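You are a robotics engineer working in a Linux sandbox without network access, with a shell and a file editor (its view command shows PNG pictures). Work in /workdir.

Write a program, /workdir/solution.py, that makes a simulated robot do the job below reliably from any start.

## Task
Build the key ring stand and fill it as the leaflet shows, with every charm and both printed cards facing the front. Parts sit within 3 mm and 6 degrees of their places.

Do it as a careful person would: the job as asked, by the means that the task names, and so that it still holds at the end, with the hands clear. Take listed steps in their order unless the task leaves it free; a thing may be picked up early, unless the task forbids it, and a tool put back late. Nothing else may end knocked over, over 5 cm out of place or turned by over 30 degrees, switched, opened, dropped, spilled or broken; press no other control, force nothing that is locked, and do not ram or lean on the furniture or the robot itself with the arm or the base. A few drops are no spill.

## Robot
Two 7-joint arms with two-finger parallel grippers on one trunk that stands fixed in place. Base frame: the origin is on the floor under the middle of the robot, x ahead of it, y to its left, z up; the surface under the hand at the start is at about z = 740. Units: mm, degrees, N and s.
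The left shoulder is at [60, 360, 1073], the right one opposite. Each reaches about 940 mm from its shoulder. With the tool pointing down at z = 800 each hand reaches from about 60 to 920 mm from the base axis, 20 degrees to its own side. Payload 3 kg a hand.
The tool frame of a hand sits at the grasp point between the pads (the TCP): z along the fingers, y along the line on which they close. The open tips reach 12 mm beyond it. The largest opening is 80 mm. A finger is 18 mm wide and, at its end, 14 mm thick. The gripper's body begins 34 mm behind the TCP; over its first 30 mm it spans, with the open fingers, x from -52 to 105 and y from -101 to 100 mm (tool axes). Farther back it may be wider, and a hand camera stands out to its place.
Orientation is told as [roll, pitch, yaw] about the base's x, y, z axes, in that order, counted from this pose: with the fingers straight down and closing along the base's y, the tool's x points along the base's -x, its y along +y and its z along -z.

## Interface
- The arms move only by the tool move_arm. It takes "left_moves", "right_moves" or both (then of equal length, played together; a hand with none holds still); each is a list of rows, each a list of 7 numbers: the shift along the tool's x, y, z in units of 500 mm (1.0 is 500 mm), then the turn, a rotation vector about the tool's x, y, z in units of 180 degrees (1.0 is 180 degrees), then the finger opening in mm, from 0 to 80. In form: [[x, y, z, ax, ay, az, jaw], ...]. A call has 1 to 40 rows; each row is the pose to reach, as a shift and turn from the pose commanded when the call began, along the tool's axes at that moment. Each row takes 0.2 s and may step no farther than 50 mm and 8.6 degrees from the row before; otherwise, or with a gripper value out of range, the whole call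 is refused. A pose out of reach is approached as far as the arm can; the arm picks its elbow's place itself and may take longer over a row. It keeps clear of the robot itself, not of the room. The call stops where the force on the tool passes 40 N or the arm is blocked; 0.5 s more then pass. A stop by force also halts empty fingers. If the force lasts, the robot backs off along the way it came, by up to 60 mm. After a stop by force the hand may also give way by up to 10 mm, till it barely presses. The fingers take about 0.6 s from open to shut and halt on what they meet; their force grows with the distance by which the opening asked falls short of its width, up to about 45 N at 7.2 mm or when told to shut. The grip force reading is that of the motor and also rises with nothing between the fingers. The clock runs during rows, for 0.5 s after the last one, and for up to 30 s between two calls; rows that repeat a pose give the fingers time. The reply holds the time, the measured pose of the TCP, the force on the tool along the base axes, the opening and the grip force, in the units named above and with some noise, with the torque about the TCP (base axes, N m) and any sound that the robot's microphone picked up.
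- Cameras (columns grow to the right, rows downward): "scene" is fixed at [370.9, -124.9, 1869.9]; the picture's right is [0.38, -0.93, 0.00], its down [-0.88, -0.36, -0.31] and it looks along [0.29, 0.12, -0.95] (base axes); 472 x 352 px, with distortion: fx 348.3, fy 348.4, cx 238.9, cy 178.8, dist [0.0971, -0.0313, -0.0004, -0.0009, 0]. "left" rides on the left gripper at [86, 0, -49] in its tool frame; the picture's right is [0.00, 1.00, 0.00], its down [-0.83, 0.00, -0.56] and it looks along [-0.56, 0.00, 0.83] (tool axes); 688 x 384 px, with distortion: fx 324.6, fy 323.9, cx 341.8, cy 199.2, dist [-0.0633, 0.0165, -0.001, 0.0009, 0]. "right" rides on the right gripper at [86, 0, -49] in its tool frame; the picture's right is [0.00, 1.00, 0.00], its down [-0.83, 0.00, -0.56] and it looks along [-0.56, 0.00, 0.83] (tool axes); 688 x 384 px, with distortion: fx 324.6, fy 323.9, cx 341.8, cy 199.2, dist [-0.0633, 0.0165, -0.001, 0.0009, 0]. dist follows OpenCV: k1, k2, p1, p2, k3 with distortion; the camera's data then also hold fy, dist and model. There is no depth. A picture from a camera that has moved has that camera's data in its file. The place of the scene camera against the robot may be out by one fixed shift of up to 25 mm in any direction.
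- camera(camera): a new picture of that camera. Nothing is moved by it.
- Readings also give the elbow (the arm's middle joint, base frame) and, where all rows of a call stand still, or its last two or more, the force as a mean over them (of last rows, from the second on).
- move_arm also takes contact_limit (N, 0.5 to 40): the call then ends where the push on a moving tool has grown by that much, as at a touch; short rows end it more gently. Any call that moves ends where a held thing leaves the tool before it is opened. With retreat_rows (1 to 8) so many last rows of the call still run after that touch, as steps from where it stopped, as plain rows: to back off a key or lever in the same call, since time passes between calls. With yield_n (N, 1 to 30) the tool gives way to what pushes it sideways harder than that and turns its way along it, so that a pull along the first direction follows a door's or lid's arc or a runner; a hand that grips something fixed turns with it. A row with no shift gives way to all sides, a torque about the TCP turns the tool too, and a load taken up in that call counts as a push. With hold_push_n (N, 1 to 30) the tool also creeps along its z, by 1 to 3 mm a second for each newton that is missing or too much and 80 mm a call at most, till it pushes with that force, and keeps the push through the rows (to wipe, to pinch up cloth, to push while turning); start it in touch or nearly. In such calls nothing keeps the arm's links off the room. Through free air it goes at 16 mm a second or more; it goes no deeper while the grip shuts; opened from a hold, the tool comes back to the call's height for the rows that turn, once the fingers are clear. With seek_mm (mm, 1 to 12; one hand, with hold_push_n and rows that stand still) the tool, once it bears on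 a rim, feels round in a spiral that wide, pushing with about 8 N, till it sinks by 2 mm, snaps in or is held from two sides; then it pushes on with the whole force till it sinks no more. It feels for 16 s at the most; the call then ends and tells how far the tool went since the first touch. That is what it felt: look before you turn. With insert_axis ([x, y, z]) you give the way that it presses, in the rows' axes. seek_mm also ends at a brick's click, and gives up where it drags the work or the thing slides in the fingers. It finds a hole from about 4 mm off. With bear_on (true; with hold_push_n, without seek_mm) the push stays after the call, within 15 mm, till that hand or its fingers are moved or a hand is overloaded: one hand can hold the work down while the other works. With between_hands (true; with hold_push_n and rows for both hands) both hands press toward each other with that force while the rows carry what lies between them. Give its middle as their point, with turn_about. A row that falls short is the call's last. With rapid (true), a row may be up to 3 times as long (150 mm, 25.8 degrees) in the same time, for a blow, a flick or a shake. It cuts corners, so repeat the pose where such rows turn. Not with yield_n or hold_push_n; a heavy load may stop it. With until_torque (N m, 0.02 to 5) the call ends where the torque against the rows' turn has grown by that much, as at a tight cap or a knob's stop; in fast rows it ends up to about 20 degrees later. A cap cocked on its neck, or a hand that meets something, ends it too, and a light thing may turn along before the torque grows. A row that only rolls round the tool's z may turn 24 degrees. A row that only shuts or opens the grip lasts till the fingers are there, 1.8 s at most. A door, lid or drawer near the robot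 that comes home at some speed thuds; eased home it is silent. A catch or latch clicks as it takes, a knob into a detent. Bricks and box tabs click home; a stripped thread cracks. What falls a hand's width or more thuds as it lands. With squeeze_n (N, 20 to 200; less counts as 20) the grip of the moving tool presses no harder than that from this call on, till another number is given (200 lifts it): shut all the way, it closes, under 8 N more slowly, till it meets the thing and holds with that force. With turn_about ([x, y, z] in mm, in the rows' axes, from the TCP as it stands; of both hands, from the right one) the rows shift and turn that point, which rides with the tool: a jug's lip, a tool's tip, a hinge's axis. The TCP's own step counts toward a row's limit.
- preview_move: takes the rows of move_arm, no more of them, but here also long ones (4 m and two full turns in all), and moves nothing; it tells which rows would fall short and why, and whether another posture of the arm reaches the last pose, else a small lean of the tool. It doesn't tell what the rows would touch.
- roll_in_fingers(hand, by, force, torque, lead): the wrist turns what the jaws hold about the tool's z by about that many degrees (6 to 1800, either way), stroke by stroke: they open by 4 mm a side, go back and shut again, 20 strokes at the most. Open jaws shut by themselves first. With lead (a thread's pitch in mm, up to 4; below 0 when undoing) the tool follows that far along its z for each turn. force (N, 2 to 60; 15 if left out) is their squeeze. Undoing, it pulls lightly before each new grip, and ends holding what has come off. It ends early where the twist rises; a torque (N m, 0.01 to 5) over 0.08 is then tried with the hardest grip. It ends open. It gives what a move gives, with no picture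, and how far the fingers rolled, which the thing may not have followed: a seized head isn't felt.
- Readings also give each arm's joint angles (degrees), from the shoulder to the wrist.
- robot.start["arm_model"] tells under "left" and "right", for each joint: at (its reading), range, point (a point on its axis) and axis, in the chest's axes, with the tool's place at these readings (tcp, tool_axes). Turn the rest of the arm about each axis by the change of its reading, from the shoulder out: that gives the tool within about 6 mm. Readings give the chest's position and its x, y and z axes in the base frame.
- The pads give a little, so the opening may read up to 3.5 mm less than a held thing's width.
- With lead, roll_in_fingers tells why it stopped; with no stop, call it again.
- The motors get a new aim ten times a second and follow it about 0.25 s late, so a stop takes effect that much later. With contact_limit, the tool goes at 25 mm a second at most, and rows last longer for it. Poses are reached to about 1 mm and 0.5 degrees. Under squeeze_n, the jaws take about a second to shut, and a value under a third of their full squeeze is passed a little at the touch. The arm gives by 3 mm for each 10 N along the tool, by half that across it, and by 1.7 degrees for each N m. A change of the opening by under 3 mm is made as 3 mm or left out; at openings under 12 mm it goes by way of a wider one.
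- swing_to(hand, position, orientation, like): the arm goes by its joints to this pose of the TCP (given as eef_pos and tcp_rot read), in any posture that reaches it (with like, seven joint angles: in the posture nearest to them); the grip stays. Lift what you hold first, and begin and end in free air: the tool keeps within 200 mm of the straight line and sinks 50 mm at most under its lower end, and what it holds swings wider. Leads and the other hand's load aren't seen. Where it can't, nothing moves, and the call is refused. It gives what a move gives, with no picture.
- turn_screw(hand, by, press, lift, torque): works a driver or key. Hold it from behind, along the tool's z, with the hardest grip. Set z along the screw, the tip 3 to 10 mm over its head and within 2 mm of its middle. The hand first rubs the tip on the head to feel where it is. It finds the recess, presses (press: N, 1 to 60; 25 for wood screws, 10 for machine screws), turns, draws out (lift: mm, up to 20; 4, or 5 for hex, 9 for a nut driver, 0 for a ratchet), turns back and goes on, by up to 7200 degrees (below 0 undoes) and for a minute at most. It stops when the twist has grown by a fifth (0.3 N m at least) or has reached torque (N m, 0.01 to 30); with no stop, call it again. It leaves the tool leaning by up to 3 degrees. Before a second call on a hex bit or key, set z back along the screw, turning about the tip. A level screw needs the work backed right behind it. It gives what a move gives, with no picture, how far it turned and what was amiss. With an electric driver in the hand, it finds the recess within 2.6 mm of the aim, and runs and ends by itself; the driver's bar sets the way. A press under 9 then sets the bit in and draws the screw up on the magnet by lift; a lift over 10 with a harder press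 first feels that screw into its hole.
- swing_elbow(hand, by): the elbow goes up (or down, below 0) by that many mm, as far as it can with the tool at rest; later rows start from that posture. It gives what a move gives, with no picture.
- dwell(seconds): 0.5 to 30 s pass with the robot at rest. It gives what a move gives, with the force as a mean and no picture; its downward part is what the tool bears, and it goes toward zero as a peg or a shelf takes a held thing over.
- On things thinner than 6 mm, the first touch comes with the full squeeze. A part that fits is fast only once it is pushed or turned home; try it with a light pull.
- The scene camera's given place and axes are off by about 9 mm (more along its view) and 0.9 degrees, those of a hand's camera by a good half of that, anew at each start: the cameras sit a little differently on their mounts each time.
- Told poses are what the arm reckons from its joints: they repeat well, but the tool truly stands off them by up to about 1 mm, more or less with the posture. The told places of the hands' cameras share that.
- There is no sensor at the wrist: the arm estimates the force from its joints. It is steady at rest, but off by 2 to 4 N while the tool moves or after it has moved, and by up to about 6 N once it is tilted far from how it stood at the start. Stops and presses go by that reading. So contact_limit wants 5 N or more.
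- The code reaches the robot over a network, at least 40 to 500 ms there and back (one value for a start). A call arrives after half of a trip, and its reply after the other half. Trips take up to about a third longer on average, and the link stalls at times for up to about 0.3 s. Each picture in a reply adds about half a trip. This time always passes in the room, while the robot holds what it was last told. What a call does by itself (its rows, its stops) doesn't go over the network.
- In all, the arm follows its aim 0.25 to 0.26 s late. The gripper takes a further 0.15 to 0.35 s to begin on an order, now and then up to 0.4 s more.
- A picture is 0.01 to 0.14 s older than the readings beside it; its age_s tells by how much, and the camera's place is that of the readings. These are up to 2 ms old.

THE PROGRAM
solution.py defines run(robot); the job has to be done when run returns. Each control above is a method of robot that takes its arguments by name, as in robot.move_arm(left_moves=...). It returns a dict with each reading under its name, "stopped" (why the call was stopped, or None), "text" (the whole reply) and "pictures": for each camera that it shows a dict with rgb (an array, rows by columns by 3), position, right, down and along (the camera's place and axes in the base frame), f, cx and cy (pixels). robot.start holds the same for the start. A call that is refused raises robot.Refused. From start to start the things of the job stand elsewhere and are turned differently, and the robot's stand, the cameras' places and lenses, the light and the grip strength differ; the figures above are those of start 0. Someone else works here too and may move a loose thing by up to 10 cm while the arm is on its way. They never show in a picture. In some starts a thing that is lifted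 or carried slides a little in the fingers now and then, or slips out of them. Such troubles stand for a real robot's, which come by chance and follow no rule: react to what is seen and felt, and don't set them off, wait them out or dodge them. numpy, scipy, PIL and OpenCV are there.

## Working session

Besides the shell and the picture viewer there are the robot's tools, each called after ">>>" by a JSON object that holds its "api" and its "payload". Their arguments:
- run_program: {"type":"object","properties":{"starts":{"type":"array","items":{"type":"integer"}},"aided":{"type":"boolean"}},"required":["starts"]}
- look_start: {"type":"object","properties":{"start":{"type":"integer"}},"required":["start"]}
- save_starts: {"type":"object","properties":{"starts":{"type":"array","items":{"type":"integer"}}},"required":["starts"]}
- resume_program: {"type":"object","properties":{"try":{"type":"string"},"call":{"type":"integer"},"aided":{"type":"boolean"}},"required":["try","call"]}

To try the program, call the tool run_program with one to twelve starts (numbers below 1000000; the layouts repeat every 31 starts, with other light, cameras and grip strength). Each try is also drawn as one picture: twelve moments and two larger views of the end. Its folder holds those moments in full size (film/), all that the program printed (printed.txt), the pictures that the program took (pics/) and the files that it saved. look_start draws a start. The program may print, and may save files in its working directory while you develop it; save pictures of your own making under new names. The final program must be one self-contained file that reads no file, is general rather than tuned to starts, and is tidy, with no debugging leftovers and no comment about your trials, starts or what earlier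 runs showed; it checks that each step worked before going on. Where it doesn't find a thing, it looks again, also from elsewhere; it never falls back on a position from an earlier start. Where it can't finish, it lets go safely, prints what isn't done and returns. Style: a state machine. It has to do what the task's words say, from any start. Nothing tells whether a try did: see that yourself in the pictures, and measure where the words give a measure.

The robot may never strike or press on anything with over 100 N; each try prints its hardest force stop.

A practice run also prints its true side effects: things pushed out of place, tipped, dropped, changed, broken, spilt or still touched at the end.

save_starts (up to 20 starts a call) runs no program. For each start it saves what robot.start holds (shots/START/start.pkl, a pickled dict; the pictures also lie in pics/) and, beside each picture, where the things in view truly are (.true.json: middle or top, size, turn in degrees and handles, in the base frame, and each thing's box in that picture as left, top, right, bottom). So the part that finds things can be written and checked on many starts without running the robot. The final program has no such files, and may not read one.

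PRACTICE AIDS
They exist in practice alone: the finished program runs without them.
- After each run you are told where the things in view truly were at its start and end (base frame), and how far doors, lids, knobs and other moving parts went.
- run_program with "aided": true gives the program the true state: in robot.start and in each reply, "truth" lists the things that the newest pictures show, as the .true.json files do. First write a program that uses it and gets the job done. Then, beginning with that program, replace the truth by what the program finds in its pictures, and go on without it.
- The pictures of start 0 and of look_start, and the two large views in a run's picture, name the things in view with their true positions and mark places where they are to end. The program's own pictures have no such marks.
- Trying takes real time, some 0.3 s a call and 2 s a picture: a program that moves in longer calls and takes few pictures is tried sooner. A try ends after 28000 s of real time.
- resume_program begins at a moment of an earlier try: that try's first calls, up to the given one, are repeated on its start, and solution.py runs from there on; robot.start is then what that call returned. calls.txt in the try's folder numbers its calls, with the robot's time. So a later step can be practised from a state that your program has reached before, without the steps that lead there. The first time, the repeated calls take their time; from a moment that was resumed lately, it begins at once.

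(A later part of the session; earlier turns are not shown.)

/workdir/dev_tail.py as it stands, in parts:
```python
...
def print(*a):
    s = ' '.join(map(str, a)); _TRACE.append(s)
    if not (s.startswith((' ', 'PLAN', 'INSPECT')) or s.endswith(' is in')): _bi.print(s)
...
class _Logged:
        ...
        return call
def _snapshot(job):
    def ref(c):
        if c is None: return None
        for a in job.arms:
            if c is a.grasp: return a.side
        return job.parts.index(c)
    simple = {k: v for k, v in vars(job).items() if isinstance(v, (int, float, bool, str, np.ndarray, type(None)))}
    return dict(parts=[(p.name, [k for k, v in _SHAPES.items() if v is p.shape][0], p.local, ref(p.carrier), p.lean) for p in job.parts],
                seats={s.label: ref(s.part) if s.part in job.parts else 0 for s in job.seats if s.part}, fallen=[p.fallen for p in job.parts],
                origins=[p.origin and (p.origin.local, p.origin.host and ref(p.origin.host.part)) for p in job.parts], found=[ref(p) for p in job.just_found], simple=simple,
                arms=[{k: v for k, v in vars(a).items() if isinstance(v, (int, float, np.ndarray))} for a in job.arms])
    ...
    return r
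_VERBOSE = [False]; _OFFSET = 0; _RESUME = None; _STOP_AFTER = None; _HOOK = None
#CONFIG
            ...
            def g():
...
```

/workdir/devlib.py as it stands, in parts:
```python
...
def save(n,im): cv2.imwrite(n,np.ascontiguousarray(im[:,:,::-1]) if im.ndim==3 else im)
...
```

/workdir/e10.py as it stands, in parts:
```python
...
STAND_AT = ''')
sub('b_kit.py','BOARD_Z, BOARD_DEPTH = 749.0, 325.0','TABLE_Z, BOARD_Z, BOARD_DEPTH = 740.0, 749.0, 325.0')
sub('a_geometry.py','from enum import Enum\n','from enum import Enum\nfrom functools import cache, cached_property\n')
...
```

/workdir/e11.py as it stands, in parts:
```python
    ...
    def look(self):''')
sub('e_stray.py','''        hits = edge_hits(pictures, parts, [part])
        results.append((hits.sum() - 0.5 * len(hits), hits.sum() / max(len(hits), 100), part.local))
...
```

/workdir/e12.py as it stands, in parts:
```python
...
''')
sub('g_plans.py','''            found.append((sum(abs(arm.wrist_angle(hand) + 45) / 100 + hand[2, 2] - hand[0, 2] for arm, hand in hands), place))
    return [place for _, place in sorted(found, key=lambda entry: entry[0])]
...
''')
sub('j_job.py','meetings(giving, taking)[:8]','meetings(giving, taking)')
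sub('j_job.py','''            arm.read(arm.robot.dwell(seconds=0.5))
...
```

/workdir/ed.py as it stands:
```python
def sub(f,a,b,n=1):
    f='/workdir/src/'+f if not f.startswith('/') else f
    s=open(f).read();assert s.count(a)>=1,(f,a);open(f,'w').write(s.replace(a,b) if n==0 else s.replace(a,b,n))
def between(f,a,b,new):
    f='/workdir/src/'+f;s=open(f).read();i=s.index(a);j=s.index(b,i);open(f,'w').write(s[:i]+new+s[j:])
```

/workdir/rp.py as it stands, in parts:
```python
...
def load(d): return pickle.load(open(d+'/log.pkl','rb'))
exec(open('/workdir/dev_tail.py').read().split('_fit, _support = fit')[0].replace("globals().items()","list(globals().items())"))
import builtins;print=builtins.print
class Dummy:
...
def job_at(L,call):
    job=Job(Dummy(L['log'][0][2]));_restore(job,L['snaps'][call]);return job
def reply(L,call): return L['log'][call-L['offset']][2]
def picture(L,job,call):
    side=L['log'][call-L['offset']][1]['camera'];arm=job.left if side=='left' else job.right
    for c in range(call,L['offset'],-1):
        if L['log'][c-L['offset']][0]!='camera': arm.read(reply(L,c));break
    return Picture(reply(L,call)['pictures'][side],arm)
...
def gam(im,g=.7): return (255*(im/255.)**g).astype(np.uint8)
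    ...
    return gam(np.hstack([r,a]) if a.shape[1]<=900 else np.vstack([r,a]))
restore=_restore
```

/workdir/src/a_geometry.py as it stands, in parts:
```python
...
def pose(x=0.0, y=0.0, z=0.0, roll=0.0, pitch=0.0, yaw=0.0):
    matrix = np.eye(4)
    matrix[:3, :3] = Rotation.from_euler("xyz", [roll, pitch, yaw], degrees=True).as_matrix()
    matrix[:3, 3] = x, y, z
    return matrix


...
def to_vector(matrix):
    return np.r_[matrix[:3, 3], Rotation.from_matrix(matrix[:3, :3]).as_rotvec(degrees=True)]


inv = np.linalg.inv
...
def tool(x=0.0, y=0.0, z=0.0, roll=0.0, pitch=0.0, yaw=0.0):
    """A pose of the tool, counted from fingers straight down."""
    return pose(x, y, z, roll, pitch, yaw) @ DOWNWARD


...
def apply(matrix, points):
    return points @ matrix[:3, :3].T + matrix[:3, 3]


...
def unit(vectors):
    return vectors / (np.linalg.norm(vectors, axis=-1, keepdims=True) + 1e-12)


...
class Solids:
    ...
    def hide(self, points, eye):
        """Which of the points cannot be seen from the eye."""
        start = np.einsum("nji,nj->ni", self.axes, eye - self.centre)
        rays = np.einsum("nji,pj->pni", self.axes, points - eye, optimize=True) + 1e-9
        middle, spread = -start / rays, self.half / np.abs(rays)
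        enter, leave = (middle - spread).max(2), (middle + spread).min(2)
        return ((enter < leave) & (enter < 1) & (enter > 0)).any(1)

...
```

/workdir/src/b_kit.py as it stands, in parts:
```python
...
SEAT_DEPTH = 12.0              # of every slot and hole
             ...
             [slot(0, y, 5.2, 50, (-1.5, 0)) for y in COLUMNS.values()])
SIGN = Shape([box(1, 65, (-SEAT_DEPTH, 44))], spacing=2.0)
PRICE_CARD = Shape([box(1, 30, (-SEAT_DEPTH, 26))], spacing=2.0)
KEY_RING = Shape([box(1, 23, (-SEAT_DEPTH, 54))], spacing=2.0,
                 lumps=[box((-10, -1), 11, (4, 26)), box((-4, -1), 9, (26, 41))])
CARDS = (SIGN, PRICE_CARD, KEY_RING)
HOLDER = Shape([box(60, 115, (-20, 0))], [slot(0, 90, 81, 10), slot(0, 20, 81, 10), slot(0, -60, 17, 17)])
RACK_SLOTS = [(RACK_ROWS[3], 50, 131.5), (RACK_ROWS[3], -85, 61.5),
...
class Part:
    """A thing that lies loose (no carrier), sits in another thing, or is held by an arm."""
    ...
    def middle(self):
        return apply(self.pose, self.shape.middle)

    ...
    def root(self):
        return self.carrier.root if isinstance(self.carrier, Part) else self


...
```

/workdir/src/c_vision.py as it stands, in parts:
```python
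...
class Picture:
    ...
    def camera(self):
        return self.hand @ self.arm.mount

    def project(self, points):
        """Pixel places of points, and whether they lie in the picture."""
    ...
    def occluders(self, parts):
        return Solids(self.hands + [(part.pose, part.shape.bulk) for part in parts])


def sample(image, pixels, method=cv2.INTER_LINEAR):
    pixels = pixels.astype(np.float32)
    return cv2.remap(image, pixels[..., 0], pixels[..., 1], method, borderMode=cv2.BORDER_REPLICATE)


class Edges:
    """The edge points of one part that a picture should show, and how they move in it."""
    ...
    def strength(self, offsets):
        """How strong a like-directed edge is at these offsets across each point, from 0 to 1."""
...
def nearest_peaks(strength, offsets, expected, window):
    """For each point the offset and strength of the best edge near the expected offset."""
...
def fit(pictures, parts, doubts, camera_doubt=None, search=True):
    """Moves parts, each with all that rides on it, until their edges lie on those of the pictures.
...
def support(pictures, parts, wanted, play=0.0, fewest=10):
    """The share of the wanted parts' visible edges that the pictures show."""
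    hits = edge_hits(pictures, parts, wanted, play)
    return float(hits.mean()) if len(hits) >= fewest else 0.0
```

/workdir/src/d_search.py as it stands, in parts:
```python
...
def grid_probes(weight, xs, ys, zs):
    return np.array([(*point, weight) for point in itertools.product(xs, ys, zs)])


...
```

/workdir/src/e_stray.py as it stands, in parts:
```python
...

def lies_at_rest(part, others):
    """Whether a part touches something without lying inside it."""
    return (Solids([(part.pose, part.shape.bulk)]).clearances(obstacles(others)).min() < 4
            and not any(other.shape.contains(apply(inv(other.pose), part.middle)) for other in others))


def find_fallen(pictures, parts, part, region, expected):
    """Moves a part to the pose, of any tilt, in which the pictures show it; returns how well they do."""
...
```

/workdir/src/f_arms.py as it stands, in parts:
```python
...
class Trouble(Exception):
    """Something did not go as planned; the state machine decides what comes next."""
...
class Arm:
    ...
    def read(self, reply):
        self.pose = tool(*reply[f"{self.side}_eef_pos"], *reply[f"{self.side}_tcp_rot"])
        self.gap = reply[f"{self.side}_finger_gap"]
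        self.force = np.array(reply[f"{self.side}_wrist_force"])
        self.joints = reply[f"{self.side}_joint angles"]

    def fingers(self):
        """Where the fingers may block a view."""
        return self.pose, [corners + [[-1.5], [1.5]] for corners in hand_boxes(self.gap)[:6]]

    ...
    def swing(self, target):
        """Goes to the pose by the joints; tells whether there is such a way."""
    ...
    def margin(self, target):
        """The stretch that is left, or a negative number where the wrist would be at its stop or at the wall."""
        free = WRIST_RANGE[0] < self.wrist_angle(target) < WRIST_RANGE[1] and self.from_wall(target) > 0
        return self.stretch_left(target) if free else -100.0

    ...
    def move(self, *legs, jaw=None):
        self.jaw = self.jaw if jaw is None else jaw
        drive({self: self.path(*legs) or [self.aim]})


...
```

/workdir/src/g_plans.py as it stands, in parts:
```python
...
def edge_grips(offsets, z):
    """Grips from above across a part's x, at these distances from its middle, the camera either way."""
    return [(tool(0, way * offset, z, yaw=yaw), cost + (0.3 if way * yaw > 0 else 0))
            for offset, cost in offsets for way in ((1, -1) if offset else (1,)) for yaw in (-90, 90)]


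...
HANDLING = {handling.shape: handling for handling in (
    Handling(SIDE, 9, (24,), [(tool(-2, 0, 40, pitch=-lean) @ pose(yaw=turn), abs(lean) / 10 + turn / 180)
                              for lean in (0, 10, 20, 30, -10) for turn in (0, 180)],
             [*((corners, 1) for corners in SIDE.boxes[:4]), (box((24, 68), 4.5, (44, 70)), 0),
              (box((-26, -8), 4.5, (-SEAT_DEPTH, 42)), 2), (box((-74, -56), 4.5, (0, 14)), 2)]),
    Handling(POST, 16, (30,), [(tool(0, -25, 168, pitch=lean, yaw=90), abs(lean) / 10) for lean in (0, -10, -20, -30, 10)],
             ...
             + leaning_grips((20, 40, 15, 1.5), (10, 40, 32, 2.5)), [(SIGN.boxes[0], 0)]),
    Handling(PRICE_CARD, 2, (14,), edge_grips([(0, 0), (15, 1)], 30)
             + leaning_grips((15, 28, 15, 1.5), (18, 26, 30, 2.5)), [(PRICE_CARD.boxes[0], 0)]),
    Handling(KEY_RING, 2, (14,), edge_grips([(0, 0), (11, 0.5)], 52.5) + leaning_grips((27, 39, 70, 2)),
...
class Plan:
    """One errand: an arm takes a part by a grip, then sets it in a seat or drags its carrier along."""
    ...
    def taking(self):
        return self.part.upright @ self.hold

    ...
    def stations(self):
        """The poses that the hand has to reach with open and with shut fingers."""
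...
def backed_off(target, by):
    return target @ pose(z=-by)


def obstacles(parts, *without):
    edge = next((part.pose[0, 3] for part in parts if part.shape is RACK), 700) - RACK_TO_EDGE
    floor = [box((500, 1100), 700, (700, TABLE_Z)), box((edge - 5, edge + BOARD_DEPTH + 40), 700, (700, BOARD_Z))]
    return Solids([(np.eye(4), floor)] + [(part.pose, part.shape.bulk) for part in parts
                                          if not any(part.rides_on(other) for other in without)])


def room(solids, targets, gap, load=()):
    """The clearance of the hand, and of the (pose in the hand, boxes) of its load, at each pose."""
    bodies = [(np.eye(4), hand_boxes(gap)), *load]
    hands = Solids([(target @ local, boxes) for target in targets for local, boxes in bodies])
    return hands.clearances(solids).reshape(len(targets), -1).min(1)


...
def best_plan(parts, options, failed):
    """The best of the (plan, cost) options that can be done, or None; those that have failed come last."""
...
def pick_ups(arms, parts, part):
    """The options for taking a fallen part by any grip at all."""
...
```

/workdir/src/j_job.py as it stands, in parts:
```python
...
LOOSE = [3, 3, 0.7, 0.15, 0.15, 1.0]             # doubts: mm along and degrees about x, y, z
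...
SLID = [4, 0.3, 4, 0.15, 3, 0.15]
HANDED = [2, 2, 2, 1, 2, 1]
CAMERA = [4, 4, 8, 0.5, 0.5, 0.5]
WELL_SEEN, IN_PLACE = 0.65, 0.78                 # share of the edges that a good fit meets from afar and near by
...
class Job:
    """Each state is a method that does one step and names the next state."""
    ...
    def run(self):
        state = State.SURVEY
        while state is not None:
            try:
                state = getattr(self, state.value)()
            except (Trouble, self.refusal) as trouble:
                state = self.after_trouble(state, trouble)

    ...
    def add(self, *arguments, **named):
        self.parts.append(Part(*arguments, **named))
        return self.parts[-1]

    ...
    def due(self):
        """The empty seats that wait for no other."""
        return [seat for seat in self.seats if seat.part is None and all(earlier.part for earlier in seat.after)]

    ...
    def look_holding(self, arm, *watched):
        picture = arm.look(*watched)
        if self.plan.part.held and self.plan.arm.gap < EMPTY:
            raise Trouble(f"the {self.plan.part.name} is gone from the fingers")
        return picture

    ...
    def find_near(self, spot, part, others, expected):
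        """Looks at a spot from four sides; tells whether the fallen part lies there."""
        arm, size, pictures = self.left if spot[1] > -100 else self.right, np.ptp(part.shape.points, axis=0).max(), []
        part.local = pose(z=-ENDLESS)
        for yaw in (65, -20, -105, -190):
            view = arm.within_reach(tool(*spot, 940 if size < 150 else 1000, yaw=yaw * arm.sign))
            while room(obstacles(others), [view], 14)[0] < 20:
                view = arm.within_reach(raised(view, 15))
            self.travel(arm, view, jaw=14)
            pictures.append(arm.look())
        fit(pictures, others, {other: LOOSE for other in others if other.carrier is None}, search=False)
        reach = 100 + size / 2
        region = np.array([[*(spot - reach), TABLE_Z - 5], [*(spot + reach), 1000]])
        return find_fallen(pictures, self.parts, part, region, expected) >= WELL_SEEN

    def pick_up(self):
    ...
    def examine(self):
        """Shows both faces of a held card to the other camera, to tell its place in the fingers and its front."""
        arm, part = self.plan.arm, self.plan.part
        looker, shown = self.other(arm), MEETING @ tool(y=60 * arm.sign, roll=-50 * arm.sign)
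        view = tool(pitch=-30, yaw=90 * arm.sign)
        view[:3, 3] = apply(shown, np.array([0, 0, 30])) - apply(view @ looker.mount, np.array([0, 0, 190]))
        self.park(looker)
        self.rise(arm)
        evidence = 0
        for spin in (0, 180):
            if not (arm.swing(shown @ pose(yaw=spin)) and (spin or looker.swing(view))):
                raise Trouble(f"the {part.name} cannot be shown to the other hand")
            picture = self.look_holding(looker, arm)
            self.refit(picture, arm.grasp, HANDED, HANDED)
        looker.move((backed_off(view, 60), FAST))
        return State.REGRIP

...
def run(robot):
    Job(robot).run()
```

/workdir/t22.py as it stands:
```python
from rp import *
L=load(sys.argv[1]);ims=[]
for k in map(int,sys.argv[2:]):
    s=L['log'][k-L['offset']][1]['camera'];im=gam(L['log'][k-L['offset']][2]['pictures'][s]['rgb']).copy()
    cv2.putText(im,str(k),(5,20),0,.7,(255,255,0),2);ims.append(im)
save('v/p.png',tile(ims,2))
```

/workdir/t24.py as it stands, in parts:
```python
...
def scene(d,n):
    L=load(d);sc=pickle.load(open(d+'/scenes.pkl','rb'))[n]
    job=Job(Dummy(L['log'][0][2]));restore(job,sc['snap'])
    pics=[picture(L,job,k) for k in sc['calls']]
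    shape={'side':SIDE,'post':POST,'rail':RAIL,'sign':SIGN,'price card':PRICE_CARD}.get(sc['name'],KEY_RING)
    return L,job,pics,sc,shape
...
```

```bash
cd /workdir; sed -n 1,105p runs/027_start74/trace.txt | grep -v "dwel" | cut -c1-150 | sed 's/  */ /g'; python t22.py runs/027_start74 $(awk '/\[examine\]/{e=1} /\[regrip\]/{e=0} e&&/cam/{print substr($1,2)}' runs/027_start74/trace.txt | head -6)
```

```text
 [choose]
PLAN @151 left sign -> sign [ 0. 40. 42.] [ 0. 0. -1.] 2
 [take]
 #152 229s move r n13 [ 640.6 -238.9 1059.9] e [ 0.6 1.1 -0.1 -0.4 0.1 0. ] F [1.2 1.5 0.1] gap 37.8 0.2 
 #153 231s swin r n0 [ 440. -345.2 1060.5] e [-200. -105.2 0.5 0.1 0. 0. ] F [0.6 3.2 1.3] gap 37.8 0.0 
 #154 234s move l n13 [817.3 310. 841.7] e [ 0.2 0.4 -0.2 0.2 0.3 -0.1] F [ 1. -1.8 -1.2] gap 13.6 0.0 
 #156 cam left
 fit card rack [-2.05 -0.07 1.25 -0.07 -0.03 0.06]
 support card rack 0.94
 #157 238s move l n5 [815.9 309.6 813. ] e [ 0.9 -0. -0.2 0.2 0. 0.1] F [ 3.4 -0.4 1.5] gap 13.6 0.0 
 #158 239s move l n1 [815.8 309.6 813.3] e [ 0.8 -0. 0.1 0.2 0.1 0.1] F [ 2.4 -0.2 1.7] gap 1.2 33.2 
 #159 241s move l n5 [815.6 309.6 840.9] e [ 0.6 -0. -0.3 0.2 0. 0.1] F [ 1.4 -1.3 -1.3] gap 1.1 32.7 
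 [examine]
 #160 244s move l n13 [ 639.9 240.2 1060. ] e [-0.1 0.2 0. 0.2 -0.3 0.2] F [ 1.7 -0.3 -2.7] gap 1.1 33.2 
 #161 246s swin l n0 [ 619.8 60.2 1110. ] e [ -20.2 -179.8 50. -49.9 0.2 -0. ] F [ 0.3 -2.4 -0.6] gap 1.1 33.1 
 #162 249s swin r n0 [ 622.3 -38.1 1174.7] e [182.3 307.1 114.2 23.5 -23.7 88.1] F [1. 0.1 0.1] gap 37.8 0.0 
 #164 cam right
 fit grasp [0.15 0.84 0.21 1.14 0.42 0.35]
 support sign 0.69
 fit grasp [0.16 1.05 0.26 1.31 0.42 0.41]
 support sign 0.8
 #165 256s swin l n0 [ 620.2 59.9 1110. ] e [ 0.2 0. 0.1 -0.2 -137.5 -116. ] F [-1.4 -1.3 -3.1] gap 1.1 33.6 
 #167 cam right
 fit grasp [ 0.07 -0.73 0.75 -1.3 -0.67 -0.33]
 support sign 0.69
 fit grasp [ 0.08 -0.95 0.77 -1.42 -0.66 -0.42]
 support sign 0.79
 #168 258s move r n3 [ 622.1 -68. 1226.9] e [-0.1 0.1 0.2 -0.2 0.3 -0.3] F [0.5 2. 0.3] gap 37.8 0.0 
 [regrip]
PLAN @168 right sign -> free [ 0. -0. -13.] [0. 0. 1.] 2.0
 [hand_over]
 #169 261s swin r n0 [ 439.8 -345.7 1060.2] e [-182.4 -277.6 -166.5 -23.3 23.4 -88. ] F [-0.3 2.6 0.5] gap 37.8 0.0 
 #170 264s swin l n0 [ 629.5 118.7 1107.3] e [ 9.3 59. -2.5 -38.9 14.3 10.5] F [-1.3 -3.5 -3.5] gap 1.1 33.1 
 #171 267s swin r n0 [ 610.1 -119.3 1112.7] e [170.3 226.4 52.5 89.9 17.1 -9.4] F [2.2 0.1 2.8] gap 37.8 0.0 
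 #172 269s move l n6 [ 637. 30. 1104.7] e [ 0.3 0.4 -0.1 0.1 -0.1 -0.1] F [-1.6 -1.9 -3.2] gap 1.1 32.9 
 #173 271s move r n5 [ 606.4 -59.1 1114.4] e [ 0.7 -0.1 0.2 -0.1 0.2 -0. ] F [2.5 0.3 1.7] gap 13.8 0.1 
 #175 cam right
 #176 274s move r n5 [ 603. -28.6 1115.1] e [-0.5 0.1 0. -0.1 0.1 -0.1] F [ 3.1 -0.6 2.5] gap 13.8 0.1 
 #177 275s move r n1 [ 603. -28.3 1115.1] e [-0.5 0.4 0. -0.1 0.1 -0.1] F [ 3. -0.6 2.7] gap 1.1 33.3 
 #178 276s move l n1 [ 637. 30.3 1104.8] e [ 0. -0.1 0. -0. 0.1 -0.1] F [-1.2 -2.3 -3.5] gap 14.2 0.0 
 #179 278s move l n6 [ 629. 119.6 1107.2] e [-0.6 -0.5 -0.2 -0. 0.1 0. ] F [-2.2 -3.1 -2.9] gap 14.2 0.0 
 [regrip]
PLAN @179 left sign -> sign [ 0. 10. 40.] [-0. -0.53 -0.85] 2
 [hand_over]
 #180 284s swin l n0 [ 440. 345.2 1059.8] e [-189.6 225.1 -47.6 12.2 115.1 116.8] F [ 2.4 -2.9 -2.1] gap 14.2 0.0 
 #181 288s swin r n0 [ 603. -113.4 1129.7] e [ -0.5 -84.7 14.6 -12.3 -146.1 7.9] F [3.3 2. 1.8] gap 1.1 32.9 
 #182 292s swin l n0 [ 604.5 113.1 1128.1] e [ 164.5 -232.1 68.3 -29.7 -86.1 -98.7] F [-2. -1.5 -1.7] gap 14.2 0.0 
 #183 294s move r n6 [ 618.6 -26.2 1112.4] e [-0.2 0.5 0.9 -0.1 -0.2 0.3] F [2.3 1.5 2.1] gap 1.1 32.7 
 #184 296s move l n4 [ 615.2 55.6 1115.4] e [ 0.1 -0.4 -0.4 0. -0.2 0.2] F [-1.3 -1.5 -3.6] gap 14.2 0.1 
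 #186 cam left
 #187 299s move l n5 [ 621.3 26.4 1109.9] e [ 0.2 -0.3 0.6 0.1 -0.1 -0.2] F [-2.2 -1.4 -0.7] gap 14.2 0.1 
 #188 300s move l n1 [ 621. 26.5 1109.7] e [-0.1 -0.2 0.4 0.2 -0. -0.3] F [-3.4 -0.6 -1.5] gap 1.4 32.9 
 #189 301s move r n1 [ 618.8 -26.4 1112. ] e [ 0. 0.3 0. 0. -0. 0. ] F [2. 1.3 2.7] gap 14.2 0.1 
 #190 303s move r n6 [ 603.8 -113.4 1129.8] e [ 0.2 0.2 -0. 0. -0. -0. ] F [3.9 1.7 1.4] gap 14.2 0.2 
 [regrip]
 #191 308s swin r n0 [ 440.2 -345.1 1059.7] e [-163.4 -231.5 -70.1 -30.7 87.3 -98.9] F [0.2 3.6 0.8] gap 14.2 0.0 
PLAN @191 left sign -> sign [ 0. 10. 40.] [-0. -0.53 -0.85] 2
 [set_in]
 #192 316s move l n34 [ 744.8 -47.7 1012.4] e [ 0. -1. -0.4 -0. 0.2 -0.2] F [ 0.6 -1.3 -1.5] gap 1.4 33.4 
 #194 cam left
 fit base [-0.39 0.08 -0.07 0.04 -0.13 0.12]
 support base 0.93
 fit post [-0.04 0.12 -0.02 -0.04 -0.06 -0.2 ]
 support post 0.97
 fit post [ 0.01 -0.8 1.25 3.45 -0.07 -0.21]
 support post 0.9
 fit grasp [-0.76 0.3 -0.09 0.04 -0.08 0.05]
 support sign 0.71
 fit grasp [-5.29 0.17 1.53 0.04 -1.43 0.02]
 support sign 0.85
 #195 319s move l n3 [ 743.2 -46. 1000.1] e [-0.4 1. 0.5 -0. -0. -0.1] F [ 1.5 -1.6 -1.2] gap 1.4 33.2 
 #196 320s move l n5 [744. -47.2 991.4] e [ 0.2 0.2 -0.2 -0. -0. -0.2] F [-0.3 -2.4 0.1] gap 1.4 32.9 
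 #197 322s move l n5 [744. -46.9 983.9] e [ 0.2 0.5 1.3 -0. -0.1 -0.2] F [ 0.4 -2.5 2.5] gap 1.4 33.1 
 #198 323s move l n1 [743.9 -46.8 984. ] e [ 0.1 0.6 0.4 -0.1 -0. -0.1] F [ 0.5 -2.7 1.1] gap 1.4 32.9 
 #199 324s move l n1 [743.9 -46.8 983.9] e [ 0.1 0.6 0.3 -0.1 -0. -0.1] F [ 0.5 -2.6 0.3] gap 13.4 0.1 
 #200 326s move l n3 [ 744.1 -30.9 1009.5] e [ 0.2 0.6 0.5 -0.1 -0.1 -0.1] F [ 1.7 -3.3 0. ] gap 13.4 0.1 
 [check]
 #202 cam left
 fit base [-0.09 -0.25 0.24 0.13 -0.12 -0.03]
 support base 0.9
 fit sign [ 0.08 0.08 -0.04 0. -0.25 -0.24]
 support sign 0.86
 fit sign [-0.08 0.68 -1.6 -0.16 0.05 -0.48]
 support sign 0.94
sign is in
 [choose]
PLAN @202 left price card -> price card [ 0. 0. 30.] [ 0. 0. -1.] 2
 [take]
 #203 335s move l n35 [814.4 135.3 831.8] e [-0.1 0.7 0.4 0.3 -0.2 0.1] F [ 0.1 -2.2 -0.6] gap 13.4 0.1 
 #205 cam left
 fit card rack [ 0.43 0.03 0.64 -0.27 -0.07 0.09]
 support card rack 0.96
 #206 338s move l n5 [814.8 135. 801.4] e [-0.3 0.1 0.2 0.1 -0. -0. ] F [ 2.7 -1.5 1. ] gap 13.4 0.0 
 #207 339s move l n1 [815. 135. 801.4] e [-0.1 0.1 0.2 -0. -0. -0. ] F [ 2.7 -1.5 1. ] gap 0.8 33.6 
 #208 341s move l n5 [815.4 134.8 829.3] e [ 0.3 -0.1 0.1 -0. -0. -0. ] F [ 0.7 -1.6 -2.8] gap 0.8 33.2 
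 [examine]
 #209 344s move l n13 [ 640.1 240.6 1060. ] e [ 0.1 0.6 0. -0.3 0.2 -0.1] F [ 2.3 -2.4 -0.9] gap 0.8 32.9 
```

View /workdir/v/p.png

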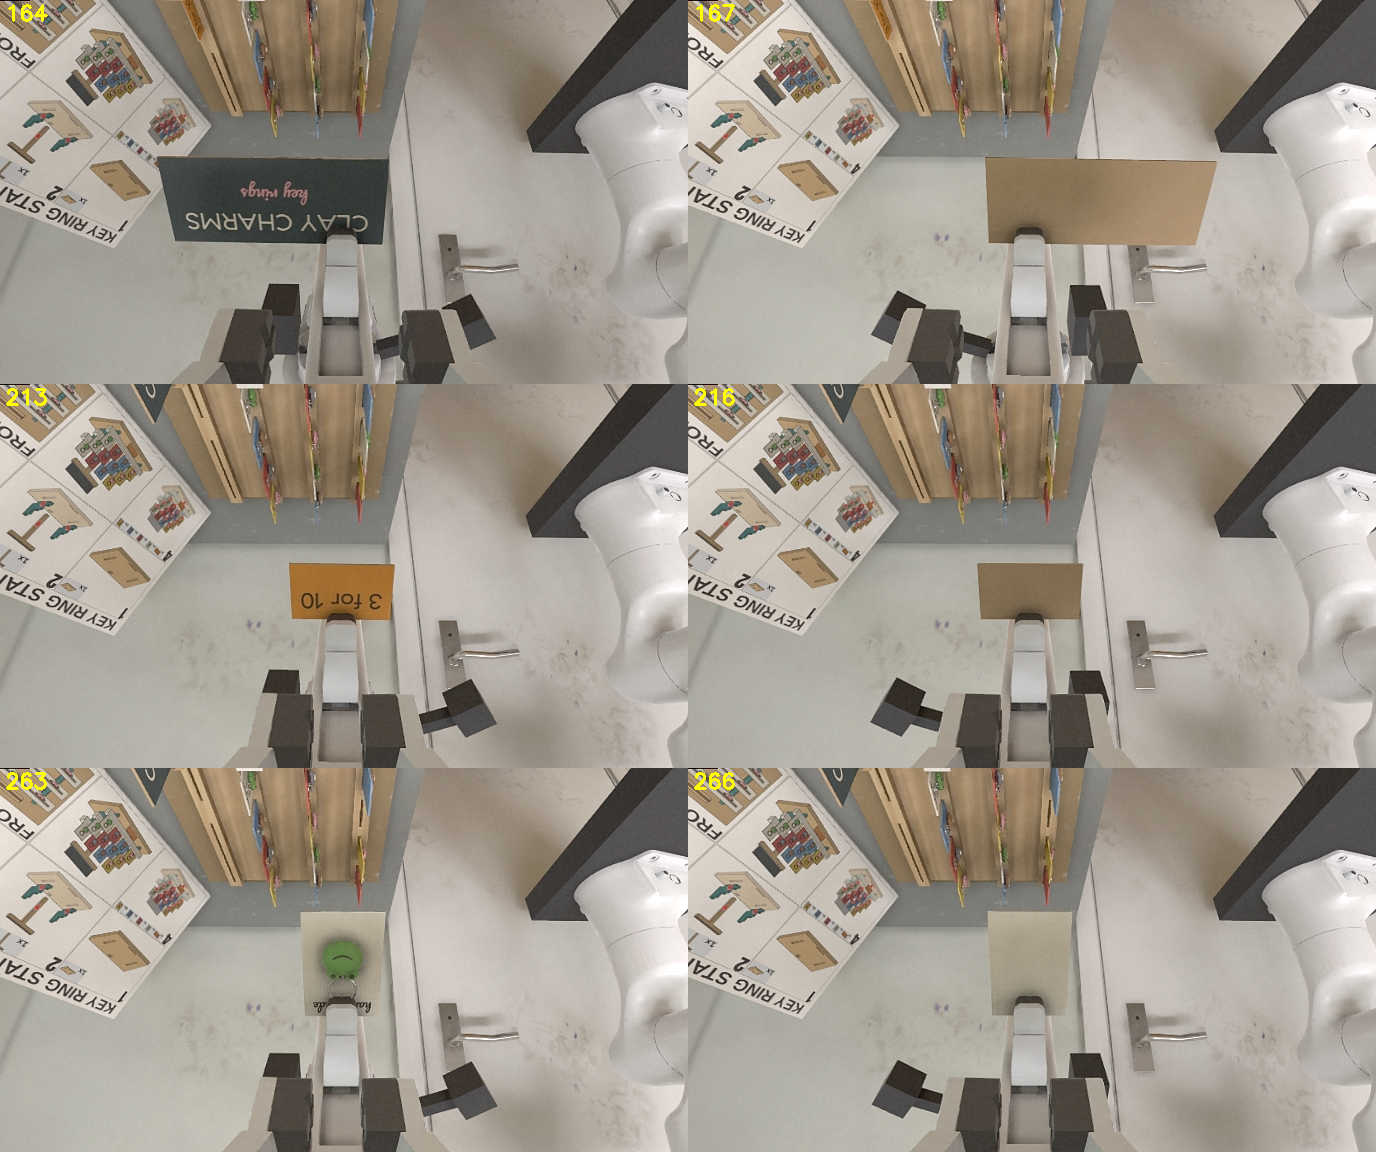

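```bash
cd /workdir; cat > t29.py <<'EOF'
from rp import *
L=load('runs/027_start74');job=job_at(L,151)
ims=[]
def held(shape,k,grip):
    p=picture(L,job,k);job.left.read(reply(L,k-1));p.hands.append(job.left.fingers())
    job.left.grasp.local=np.eye(4)
    part=Part('x',shape,inv(grip),job.left.grasp);return p,part
for shape,ks,grip in((SIGN,(164,167),tool(0,40,42,yaw=-90)),(PRICE_CARD,(213,216),tool(0,0,30,yaw=-90)),(KEY_RING,(263,266),tool(0,0,52.5,yaw=-90))):
  for k in ks:
    p,part=held(shape,k,grip)
    fit([p],[part],{job.left.grasp:[2,.3,2,.15,2,.15]})
    e=Edges(p,part,p.occluders([part]));off=np.arange(-4,4.1,.5);m,w=nearest_peaks(e.strength(off),off,0*e.trust,2.)
    loc=apply(inv(part.pose),e.points);g=e.gradient@part.pose[:3,:3]
    out=[]
    for s in np.unique(e.strand):
        i=e.strand==s;c=loc[i].mean(0);ax=1 if abs(abs(c[1])-shape.boxes[0][1,1])<.1 else 2
        out.append(f"{'xyz'[ax]}{c[ax]:.0f}:{np.median(m[i]/g[i,ax]):+.1f}")
    print(k,to_vector(job.left.grasp.local),round(support([p],[part],[part]),2),*out)
    lo,hi=shape.boxes[0];face=-1 if apply(inv(part.pose),p.camera[:3,3])[0]<0 else 1
    ys,zs=np.meshgrid(np.arange(70,-70,-1/3),np.arange(58,-16,-1/3))
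    px,_=p.project(apply(part.pose,np.stack([0*ys+face,ys,zs],-1)));im=gam(sample(p.rgb,px,cv2.INTER_CUBIC).clip(0,255))
    for z in range(-10,58,10): im[int((58-z)*3),::5]=(0,255,255) if z else (255,0,0)
    if face<0: ims.append(im)
save('v/p.png',np.hstack(ims))
EOF
python t29.py
```

```text
164 [ 0.13 -0.11  0.23  0.03  0.35  0.04] 0.75 y-65:-0.1 y65:+0.1 z44:-1.4 z-12:+0.2 y-65:-0.1 y65:+0.0
167 [ 0.23  0.04  0.99 -0.03 -0.24 -0.02] 0.67 y-65:-0.1 y65:-0.1 z-12:+0.2 z44:-0.9 y-65:-0.1 y65:+0.1
213 [-0.59 -0.01  0.9   0.    0.42 -0.  ] 0.8 y-30:-0.0 y30:-0.0 z26:-2.2 z-12:-0.0 y-30:-0.0 y30:+0.1
216 [ 0.03  0.02  0.87 -0.   -0.06 -0.  ] 0.8 y-30:+0.0 y30:+0.0 z-12:-0.0 z26:-2.3 y-30:-0.1 y30:+0.0
263 [ 0.   -0.   -1.23  0.01  0.11  0.  ] 0.98 y23:+0.1 z54:-0.1 z-12:+0.1 y-23:-0.0 y23:-0.0
266 [ 0.8  -0.07 -1.24 -0.01 -0.37  0.  ] 1.0 z-12:+0.1 z54:-0.2 y-23:+0.0 y23:-0.0
```

View /workdir/v/p.png

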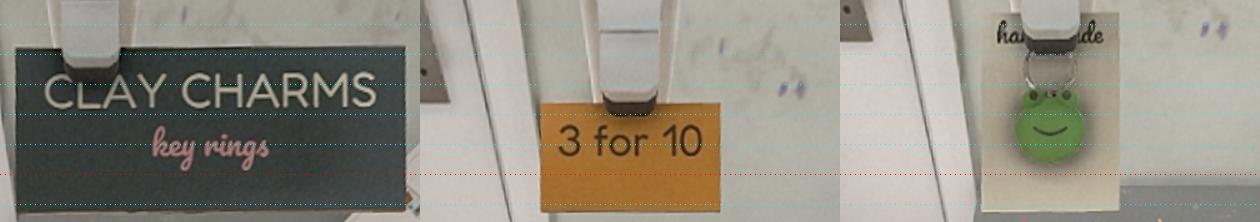

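```bash
cd /workdir; cat > e13.py <<'EOF'
from ed import *
sub('b_kit.py','(-SEAT_DEPTH, 44))]','(-SEAT_DEPTH, 43))]');sub('b_kit.py','(-SEAT_DEPTH, 26))]','(-SEAT_DEPTH, 24))]')
sub('b_kit.py','CARDS = (SIGN, PRICE_CARD, KEY_RING)\n','CARDS = {SIGN: (55, 22, 34), PRICE_CARD: (24, 6, 17), KEY_RING: (18, 43, 51)}     # half width and heights of the print\n')
G='g_plans.py'
sub(G,'edge_grips([(0, 0), (15, 1)], 30)','edge_grips([(0, 0), (15, 1)], 29)');sub(G,'(15, 28, 15, 1.5), (18, 26, 30, 2.5)','(15, 27, 15, 1.5), (18, 25, 30, 2.5)');sub(G,'drop=5','drop=6')
sub('e_stray.py','''def lies_at_rest''','''def flips(shape):
    """The four ways round in which a card takes up the same room."""
    return [pose(*shape.middle) @ pose(roll=roll, yaw=yaw) @ pose(*-shape.middle) for roll in (0, 180) for yaw in (0, 180)]


def lettering(picture, parts, card):
    """For each way round: how many points of the card's line of print show ink, and how many are in view."""
    half_width, low, high = CARDS[card.shape]
    spots = grid_probes(0, [-1.2], np.linspace(-half_width, half_width, 40), np.linspace(low, high, 6))[:, :3]
    eye, occluders, counts = picture.camera[:3, 3], picture.occluders(parts), []
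    contrast = np.linalg.norm(np.dstack(picture.slopes), axis=2) / (cv2.blur(picture.rgb.sum(2), (15, 15)) + 60)
    for flip in flips(card.shape):
        points = apply(card.pose @ flip, spots)
        pixels, clear = picture.project(points)
        clear &= unit(points - eye) @ (card.pose @ flip)[:3, 0] > 0.35
        clear &= ~np.any([occluders.hide(apply(card.pose @ flip, spots + [0, y, z]), eye)
                          for y in (-2, 2) for z in (-2, 2)], axis=0)
        counts.append([(clear & (sample(contrast, pixels[None])[0] > 0.03)).sum(), clear.sum()])
    return np.array(counts)


def face_forward(card, counts):
    """Books a card as lying the way round that its lettering shows; a face out of view may or may not be printed."""
    options = [card.local @ flip for flip in flips(card.shape)]
    likely = (counts[:, 0] + 4) / (counts[:, 1] + 20) + [0.01 * option[2, 2] * card.fallen for option in options]
    card.local = options[likely.argmax()]


def lies_at_rest''')
J='j_job.py'
sub(J,'HANDED = [2, 2, 2, 1, 2, 1]','SHOWN = [2.5, 0.4, 2.5, 0.2, 4, 0.2]')
between(J,'        evidence = 0\n','        looker.move((backed_off(view','''        counts = 0
        for spin in (0, 180):
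            if not (arm.swing(shown @ pose(yaw=spin)) and (spin or looker.swing(view))):
                raise Trouble(f"the {part.name} cannot be shown to the other hand")
            picture = self.look_holding(looker, arm)
            if find_in_fingers(picture, self.parts, part) < WELL_SEEN:
                raise Trouble(f"the {part.name} is not to be made out in the fingers")
            counts = counts + lettering(picture, self.parts, part)
        face_forward(part, counts)
''')
sub('e_stray.py','''def flips(''','''def find_in_fingers(picture, parts, card):
    """Fits a held card that may have turned far between the pads; returns how well the picture bears it out."""
    grasp, results = card.carrier, []
    before = grasp.local
    for turn in sorted(range(-96, 97, 12), key=abs):
        grasp.local = pose(z=6, pitch=turn) @ pose(z=-6) @ before
        fit([picture], parts, {grasp: [3, 0.4, 3, 0.2, 4, 0.2]})
        results.append((support([picture], parts, [card]), grasp.local))
        if results[-1][0] > 0.85:
            break
    quality, grasp.local = max(results, key=lambda result: result[0])
    return quality


def flips(''')
sub(J,'SHOWN = [2.5, 0.4, 2.5, 0.2, 4, 0.2]\n','')
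sub(J,'''        return find_fallen(pictures, self.parts, part, region, expected) >= WELL_SEEN
''','''        found = find_fallen(pictures, self.parts, part, region, expected) >= WELL_SEEN
        if found and part.shape in CARDS:
            face_forward(part, sum(lettering(picture, self.parts, part) for picture in pictures))
        return found
''')
sub('/workdir/dev_tail.py','_VERBOSE = [False]','''_face_forward = face_forward
def face_forward(card, counts):
    print('      lettering', counts.tolist()); _face_forward(card, counts)
_VERBOSE = [False]''')
EOF
python e13.py; cat > t30.py <<'EOF'
from rp import *
import subprocess
L=load('runs/027_start74');job=job_at(L,151)
ks=[int(x) for x in subprocess.run("awk '/\\[examine\\]/{e=1} /\\[regrip\\]/{e=0} e&&/cam/{print substr($1,2)}' runs/027_start74/trace.txt",shell=True,capture_output=True,text=True).stdout.split()]
for n,(shape,grip) in enumerate([(SIGN,tool(0,40,42,yaw=-90)),(PRICE_CARD,tool(0,0,30,yaw=-90))]+4*[(KEY_RING,tool(0,0,52.5,yaw=-90))]):
  for k in ks[2*n:2*n+2]:
    p=picture(L,job,k);job.left.read(reply(L,k-1));p.hands.append(job.left.fingers())
    job.left.grasp.local=pose(z=6,pitch=30*(k%2))@pose(z=-6);part=Part('x',shape,inv(grip),job.left.grasp)
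    q=find_in_fingers(p,[part],part);print(k,round(q,2),to_vector(job.left.grasp.local),lettering(p,[part],part).tolist())
EOF
python t30.py; cat > t31.py <<'EOF'
from t24 import *
for d in sys.argv[1:]:
    for n in range(len(pickle.load(open(d+'/scenes.pkl','rb')))):
        L,job,pics,sc,shape=scene(d,n);t=time.time()
        fit(pics,job.parts,{root:LOOSE for root in job.parts if root.carrier is None},search=False)
        part=job.add(sc['name'],shape,sc['held']);part.fallen=True
        x,y=sc['held'][:2,3];r=max(130,np.abs(shape.points).max()+60)
        q=find_fallen(pics,job.parts,part,np.array([[x-r,y-r,735],[x+r,y+r,970]]),[sc['held']])
        c=None
        if shape in CARDS: c=sum(lettering(p,job.parts,part) for p in pics);face_forward(part,c);c=c.tolist()
        job.due()
        t=time.time();plan=best_plan(job.parts,pick_ups(job.arms,job.parts,part),[])
        print(d[5:],n,sc['name'],'q %.2f'%q,part.middle.round(),'x',part.pose[:3,0],'z',part.pose[:3,2],c,plan and (plan.arm.side,plan.grip.width,plan.taking[:3,2]),'%.1fs'%(time.time()-t))
        pickle.dump((_snapshot(job)),open(f'v/scene_{d[5:]}_{n}.pkl','wb'))
EOF
sed -i 's/^restore=_restore/restore=_restore;snapshot=_snapshot/' rp.py; sed -i 's/_snapshot(job)/snapshot(job)/' t31.py; python t31.py runs/024_start74 runs/025_start{0,5,9,13,16,21,28}
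```

```text
164 0.94 [ 0.16 -0.04  0.43  0.07  0.27  0.05] [[152, 212], [0, 0], [34, 240], [0, 0]]
167 0.93 [ 0.23  0.09  0.86 -0.04 -0.15 -0.05] [[0, 0], [2, 211], [0, 0], [0, 240]]
213 0.99 [-0.65  0.04  0.78  0.01  0.67  0.01] [[151, 219], [0, 0], [24, 240], [0, 0]]
216 0.98 [-0.   -0.02  0.95 -0.03  0.02  0.  ] [[0, 0], [0, 220], [0, 0], [0, 240]]
263 0.98 [-0.05  0.01 -1.24  0.01  0.18  0.01] [[57, 66], [0, 0], [0, 240], [0, 0]]
266 1.0 [ 0.82 -0.13 -1.26 -0.02 -0.39  0.  ] [[0, 0], [0, 61], [0, 0], [0, 240]]
312 1.0 [ 0.59  0.05 -1.87  0.01  0.04  0.  ] [[55, 66], [0, 0], [0, 240], [0, 0]]
315 1.0 [ 1.17 -0.06 -1.91  0.   -0.29 -0.  ] [[0, 0], [0, 66], [0, 0], [0, 240]]
362 1.0 [ 0.54  0.   -1.26  0.    0.02  0.  ] [[58, 66], [0, 0], [0, 240], [0, 0]]
365 1.0 [ 1.01  0.05 -0.8   0.   -0.26  0.  ] [[0, 0], [0, 66], [0, 0], [0, 240]]
415 1.0 [-0.14 -0.02 -1.32 -0.    0.48 -0.  ] [[56, 66], [0, 0], [0, 240], [0, 0]]
418 1.0 [ 0.85  0.1  -0.96  0.02  0.04  0.01] [[0, 0], [0, 62], [0, 0], [0, 240]]
024_start74 0 price card q 0.00 [816. 130. 928.] x [1.   0.03 0.05] z [-0.05  0.05  1.  ] [[103, 223], [7, 49], [78, 234], [15, 83]] ('left', np.float64(2.0), array([ 0.05, -0.05, -1.  ])) 0.5s
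024_start74 1 red q 0.80 [588. 319. 796.] x [-1.  -0.  -0.1] z [ 0.1  -0.24 -0.97] [[0, 240], [0, 0], [37, 52], [0, 0]] ('left', np.float64(2.0), array([ 0.1 ,  0.02, -0.99])) 0.4s
024_start74 2 red q 0.92 [659. -59. 860.] x [ 0.99 -0.    0.13] z [-0.04  0.94  0.33] [[92, 140], [0, 240], [0, 172], [18, 214]] None 0.1s
024_start74 3 white q 0.90 [662. 253. 792.] x [ 1.   -0.    0.08] z [-0.08 -0.    1.  ] [[0, 240], [0, 0], [0, 0], [0, 0]] ('left', np.float64(2.0), array([ 0.08,  0.  , -1.  ])) 0.2s
024_start74 4 blue q 0.84 [658. -60. 860.] x [ 0.99 -0.01  0.13] z [-0.04  0.94  0.33] [[0, 240], [146, 223], [2, 123], [0, 0]] None 0.1s
024_start74 5 blue q 0.97 [693. 154. 766.] x [0.38 0.06 0.92] z [ 0.06 -1.    0.04] [[0, 0], [0, 960], [0, 0], [13, 685]] None 0.0s
024_start74 6 yellow q 0.92 [672.  34. 869.] x [0.87 0.15 0.48] z [-0.5   0.16  0.85] [[0, 0], [0, 480], [0, 0], [0, 240]] ('left', np.float64(2.0), array([ 0.5 , -0.16, -0.85])) 0.2s
025_start0 0 side q 0.83 [ 768. -164.  772.] x [ 1. -0. -0.] z [0.   0.89 0.45] None ('right', np.float64(44.0), array([ 0.  ,  0.2 , -0.98])) 0.7s
025_start5 0 rail q 0.95 [ 686. -276.  762.] x [-1.   -0.01 -0.02] z [-0.02  0.    1.  ] None ('right', np.float64(26.0), array([ 0.02, -0.  , -1.  ])) 0.9s
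025_start9 0 rail q 0.92 [ 580. -299.  761.] x [-1.   -0.   -0.01] z [-0.01  0.    1.  ] None ('right', np.float64(26.0), array([ 0.01, -0.  , -1.  ])) 1.7s
025_start13 0 side q 0.87 [ 802. -132.  794.] x [ 0.99 -0.13 -0.  ] z [ 0. -0.  1.] None ('right', np.float64(9.0), array([-0.,  0., -1.])) 1.8s
025_start16 0 side q 0.84 [748. -83. 773.] x [ 1.    0.04 -0.  ] z [-0.04  1.    0.  ] None ('right', np.float64(54.0), array([-0.,  0., -1.])) 0.1s
025_start21 0 rail q 0.96 [ 630. -326.  761.] x [ 1.   -0.    0.01] z [-0.01 -0.    1.  ] None ('right', np.float64(26.0), array([ 0.01,  0.  , -1.  ])) 1.6s
025_start28 0 side q 0.75 [ 756. -333.  776.] x [ 1.   -0.05 -0.03] z [-0.05 -1.   -0.  ] None ('right', np.float64(54.0), array([-0.03,  0.  , -1.  ])) 0.1s
```

```bash
cd /workdir; cat > t32.py <<'EOF'
from rp import *
L=load('runs/024_start74');job=Job(Dummy(L['log'][0][2]));restore(job,pickle.load(open(sys.argv[1],'rb')))
part=job.parts[-1];sol=obstacles(job.parts,part);R=[]
print([(p.name,p.middle.round().tolist()) for p in job.parts if np.linalg.norm(p.middle-part.middle)<90])
for g in HANDLING[part.shape].free_grips:
    T=part.pose@g.pose
    if T[2,2]<-.1:
        o,s=Plan(job.left,part,g,8).stations()
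        R.append((room(sol,[T],g.width+6)[0],np.r_[room(sol,o,g.width+6),room(sol,s,2)].round(1),T[:3,3].round(),T[:3,2],T[2,0].round(1),[round(a.margin(T)) for a in job.arms]))
for r in sorted(R,key=lambda r:-r[0])[:6]: print(*r[1:])
EOF
python t32.py v/scene_024_start74_2.pkl
```

```text
[('post', [744.0, -57.0, 852.0]), ('blue', [613.0, -28.0, 829.0]), ('rail', [710.0, -57.0, 851.0]), ('rail', [662.0, -57.0, 823.0]), ('rail', [614.0, -57.0, 796.0]), ('red', [659.0, -59.0, 860.0])]
[-2.5  4.  10.4 -8.1] [657. -93. 876.] [ 0.06  0.9  -0.43] 0.9 [-84, 203]
[-3.   1.9  6.8 -9.9] [656. -26. 880.] [ 0.04 -0.94 -0.33] 0.9 [168, -9]
[ -4.   -2.6   8.8 -10.9] [657. -98. 872.] [ 0.08  0.76 -0.65] 0.8 [-51, 209]
[ -4.   -2.6   8.8 -10.9] [657. -98. 872.] [ 0.08  0.76 -0.65] -0.8 [-100, 209]
[ -4.2   2.1   8.7 -12.1] [657. -90. 874.] [ 0.06  0.9  -0.43] 0.9 [-82, 202]
[ -4.4   0.6   5.5 -13.9] [656. -30. 878.] [ 0.04 -0.94 -0.33] 0.9 [166, -7]
```

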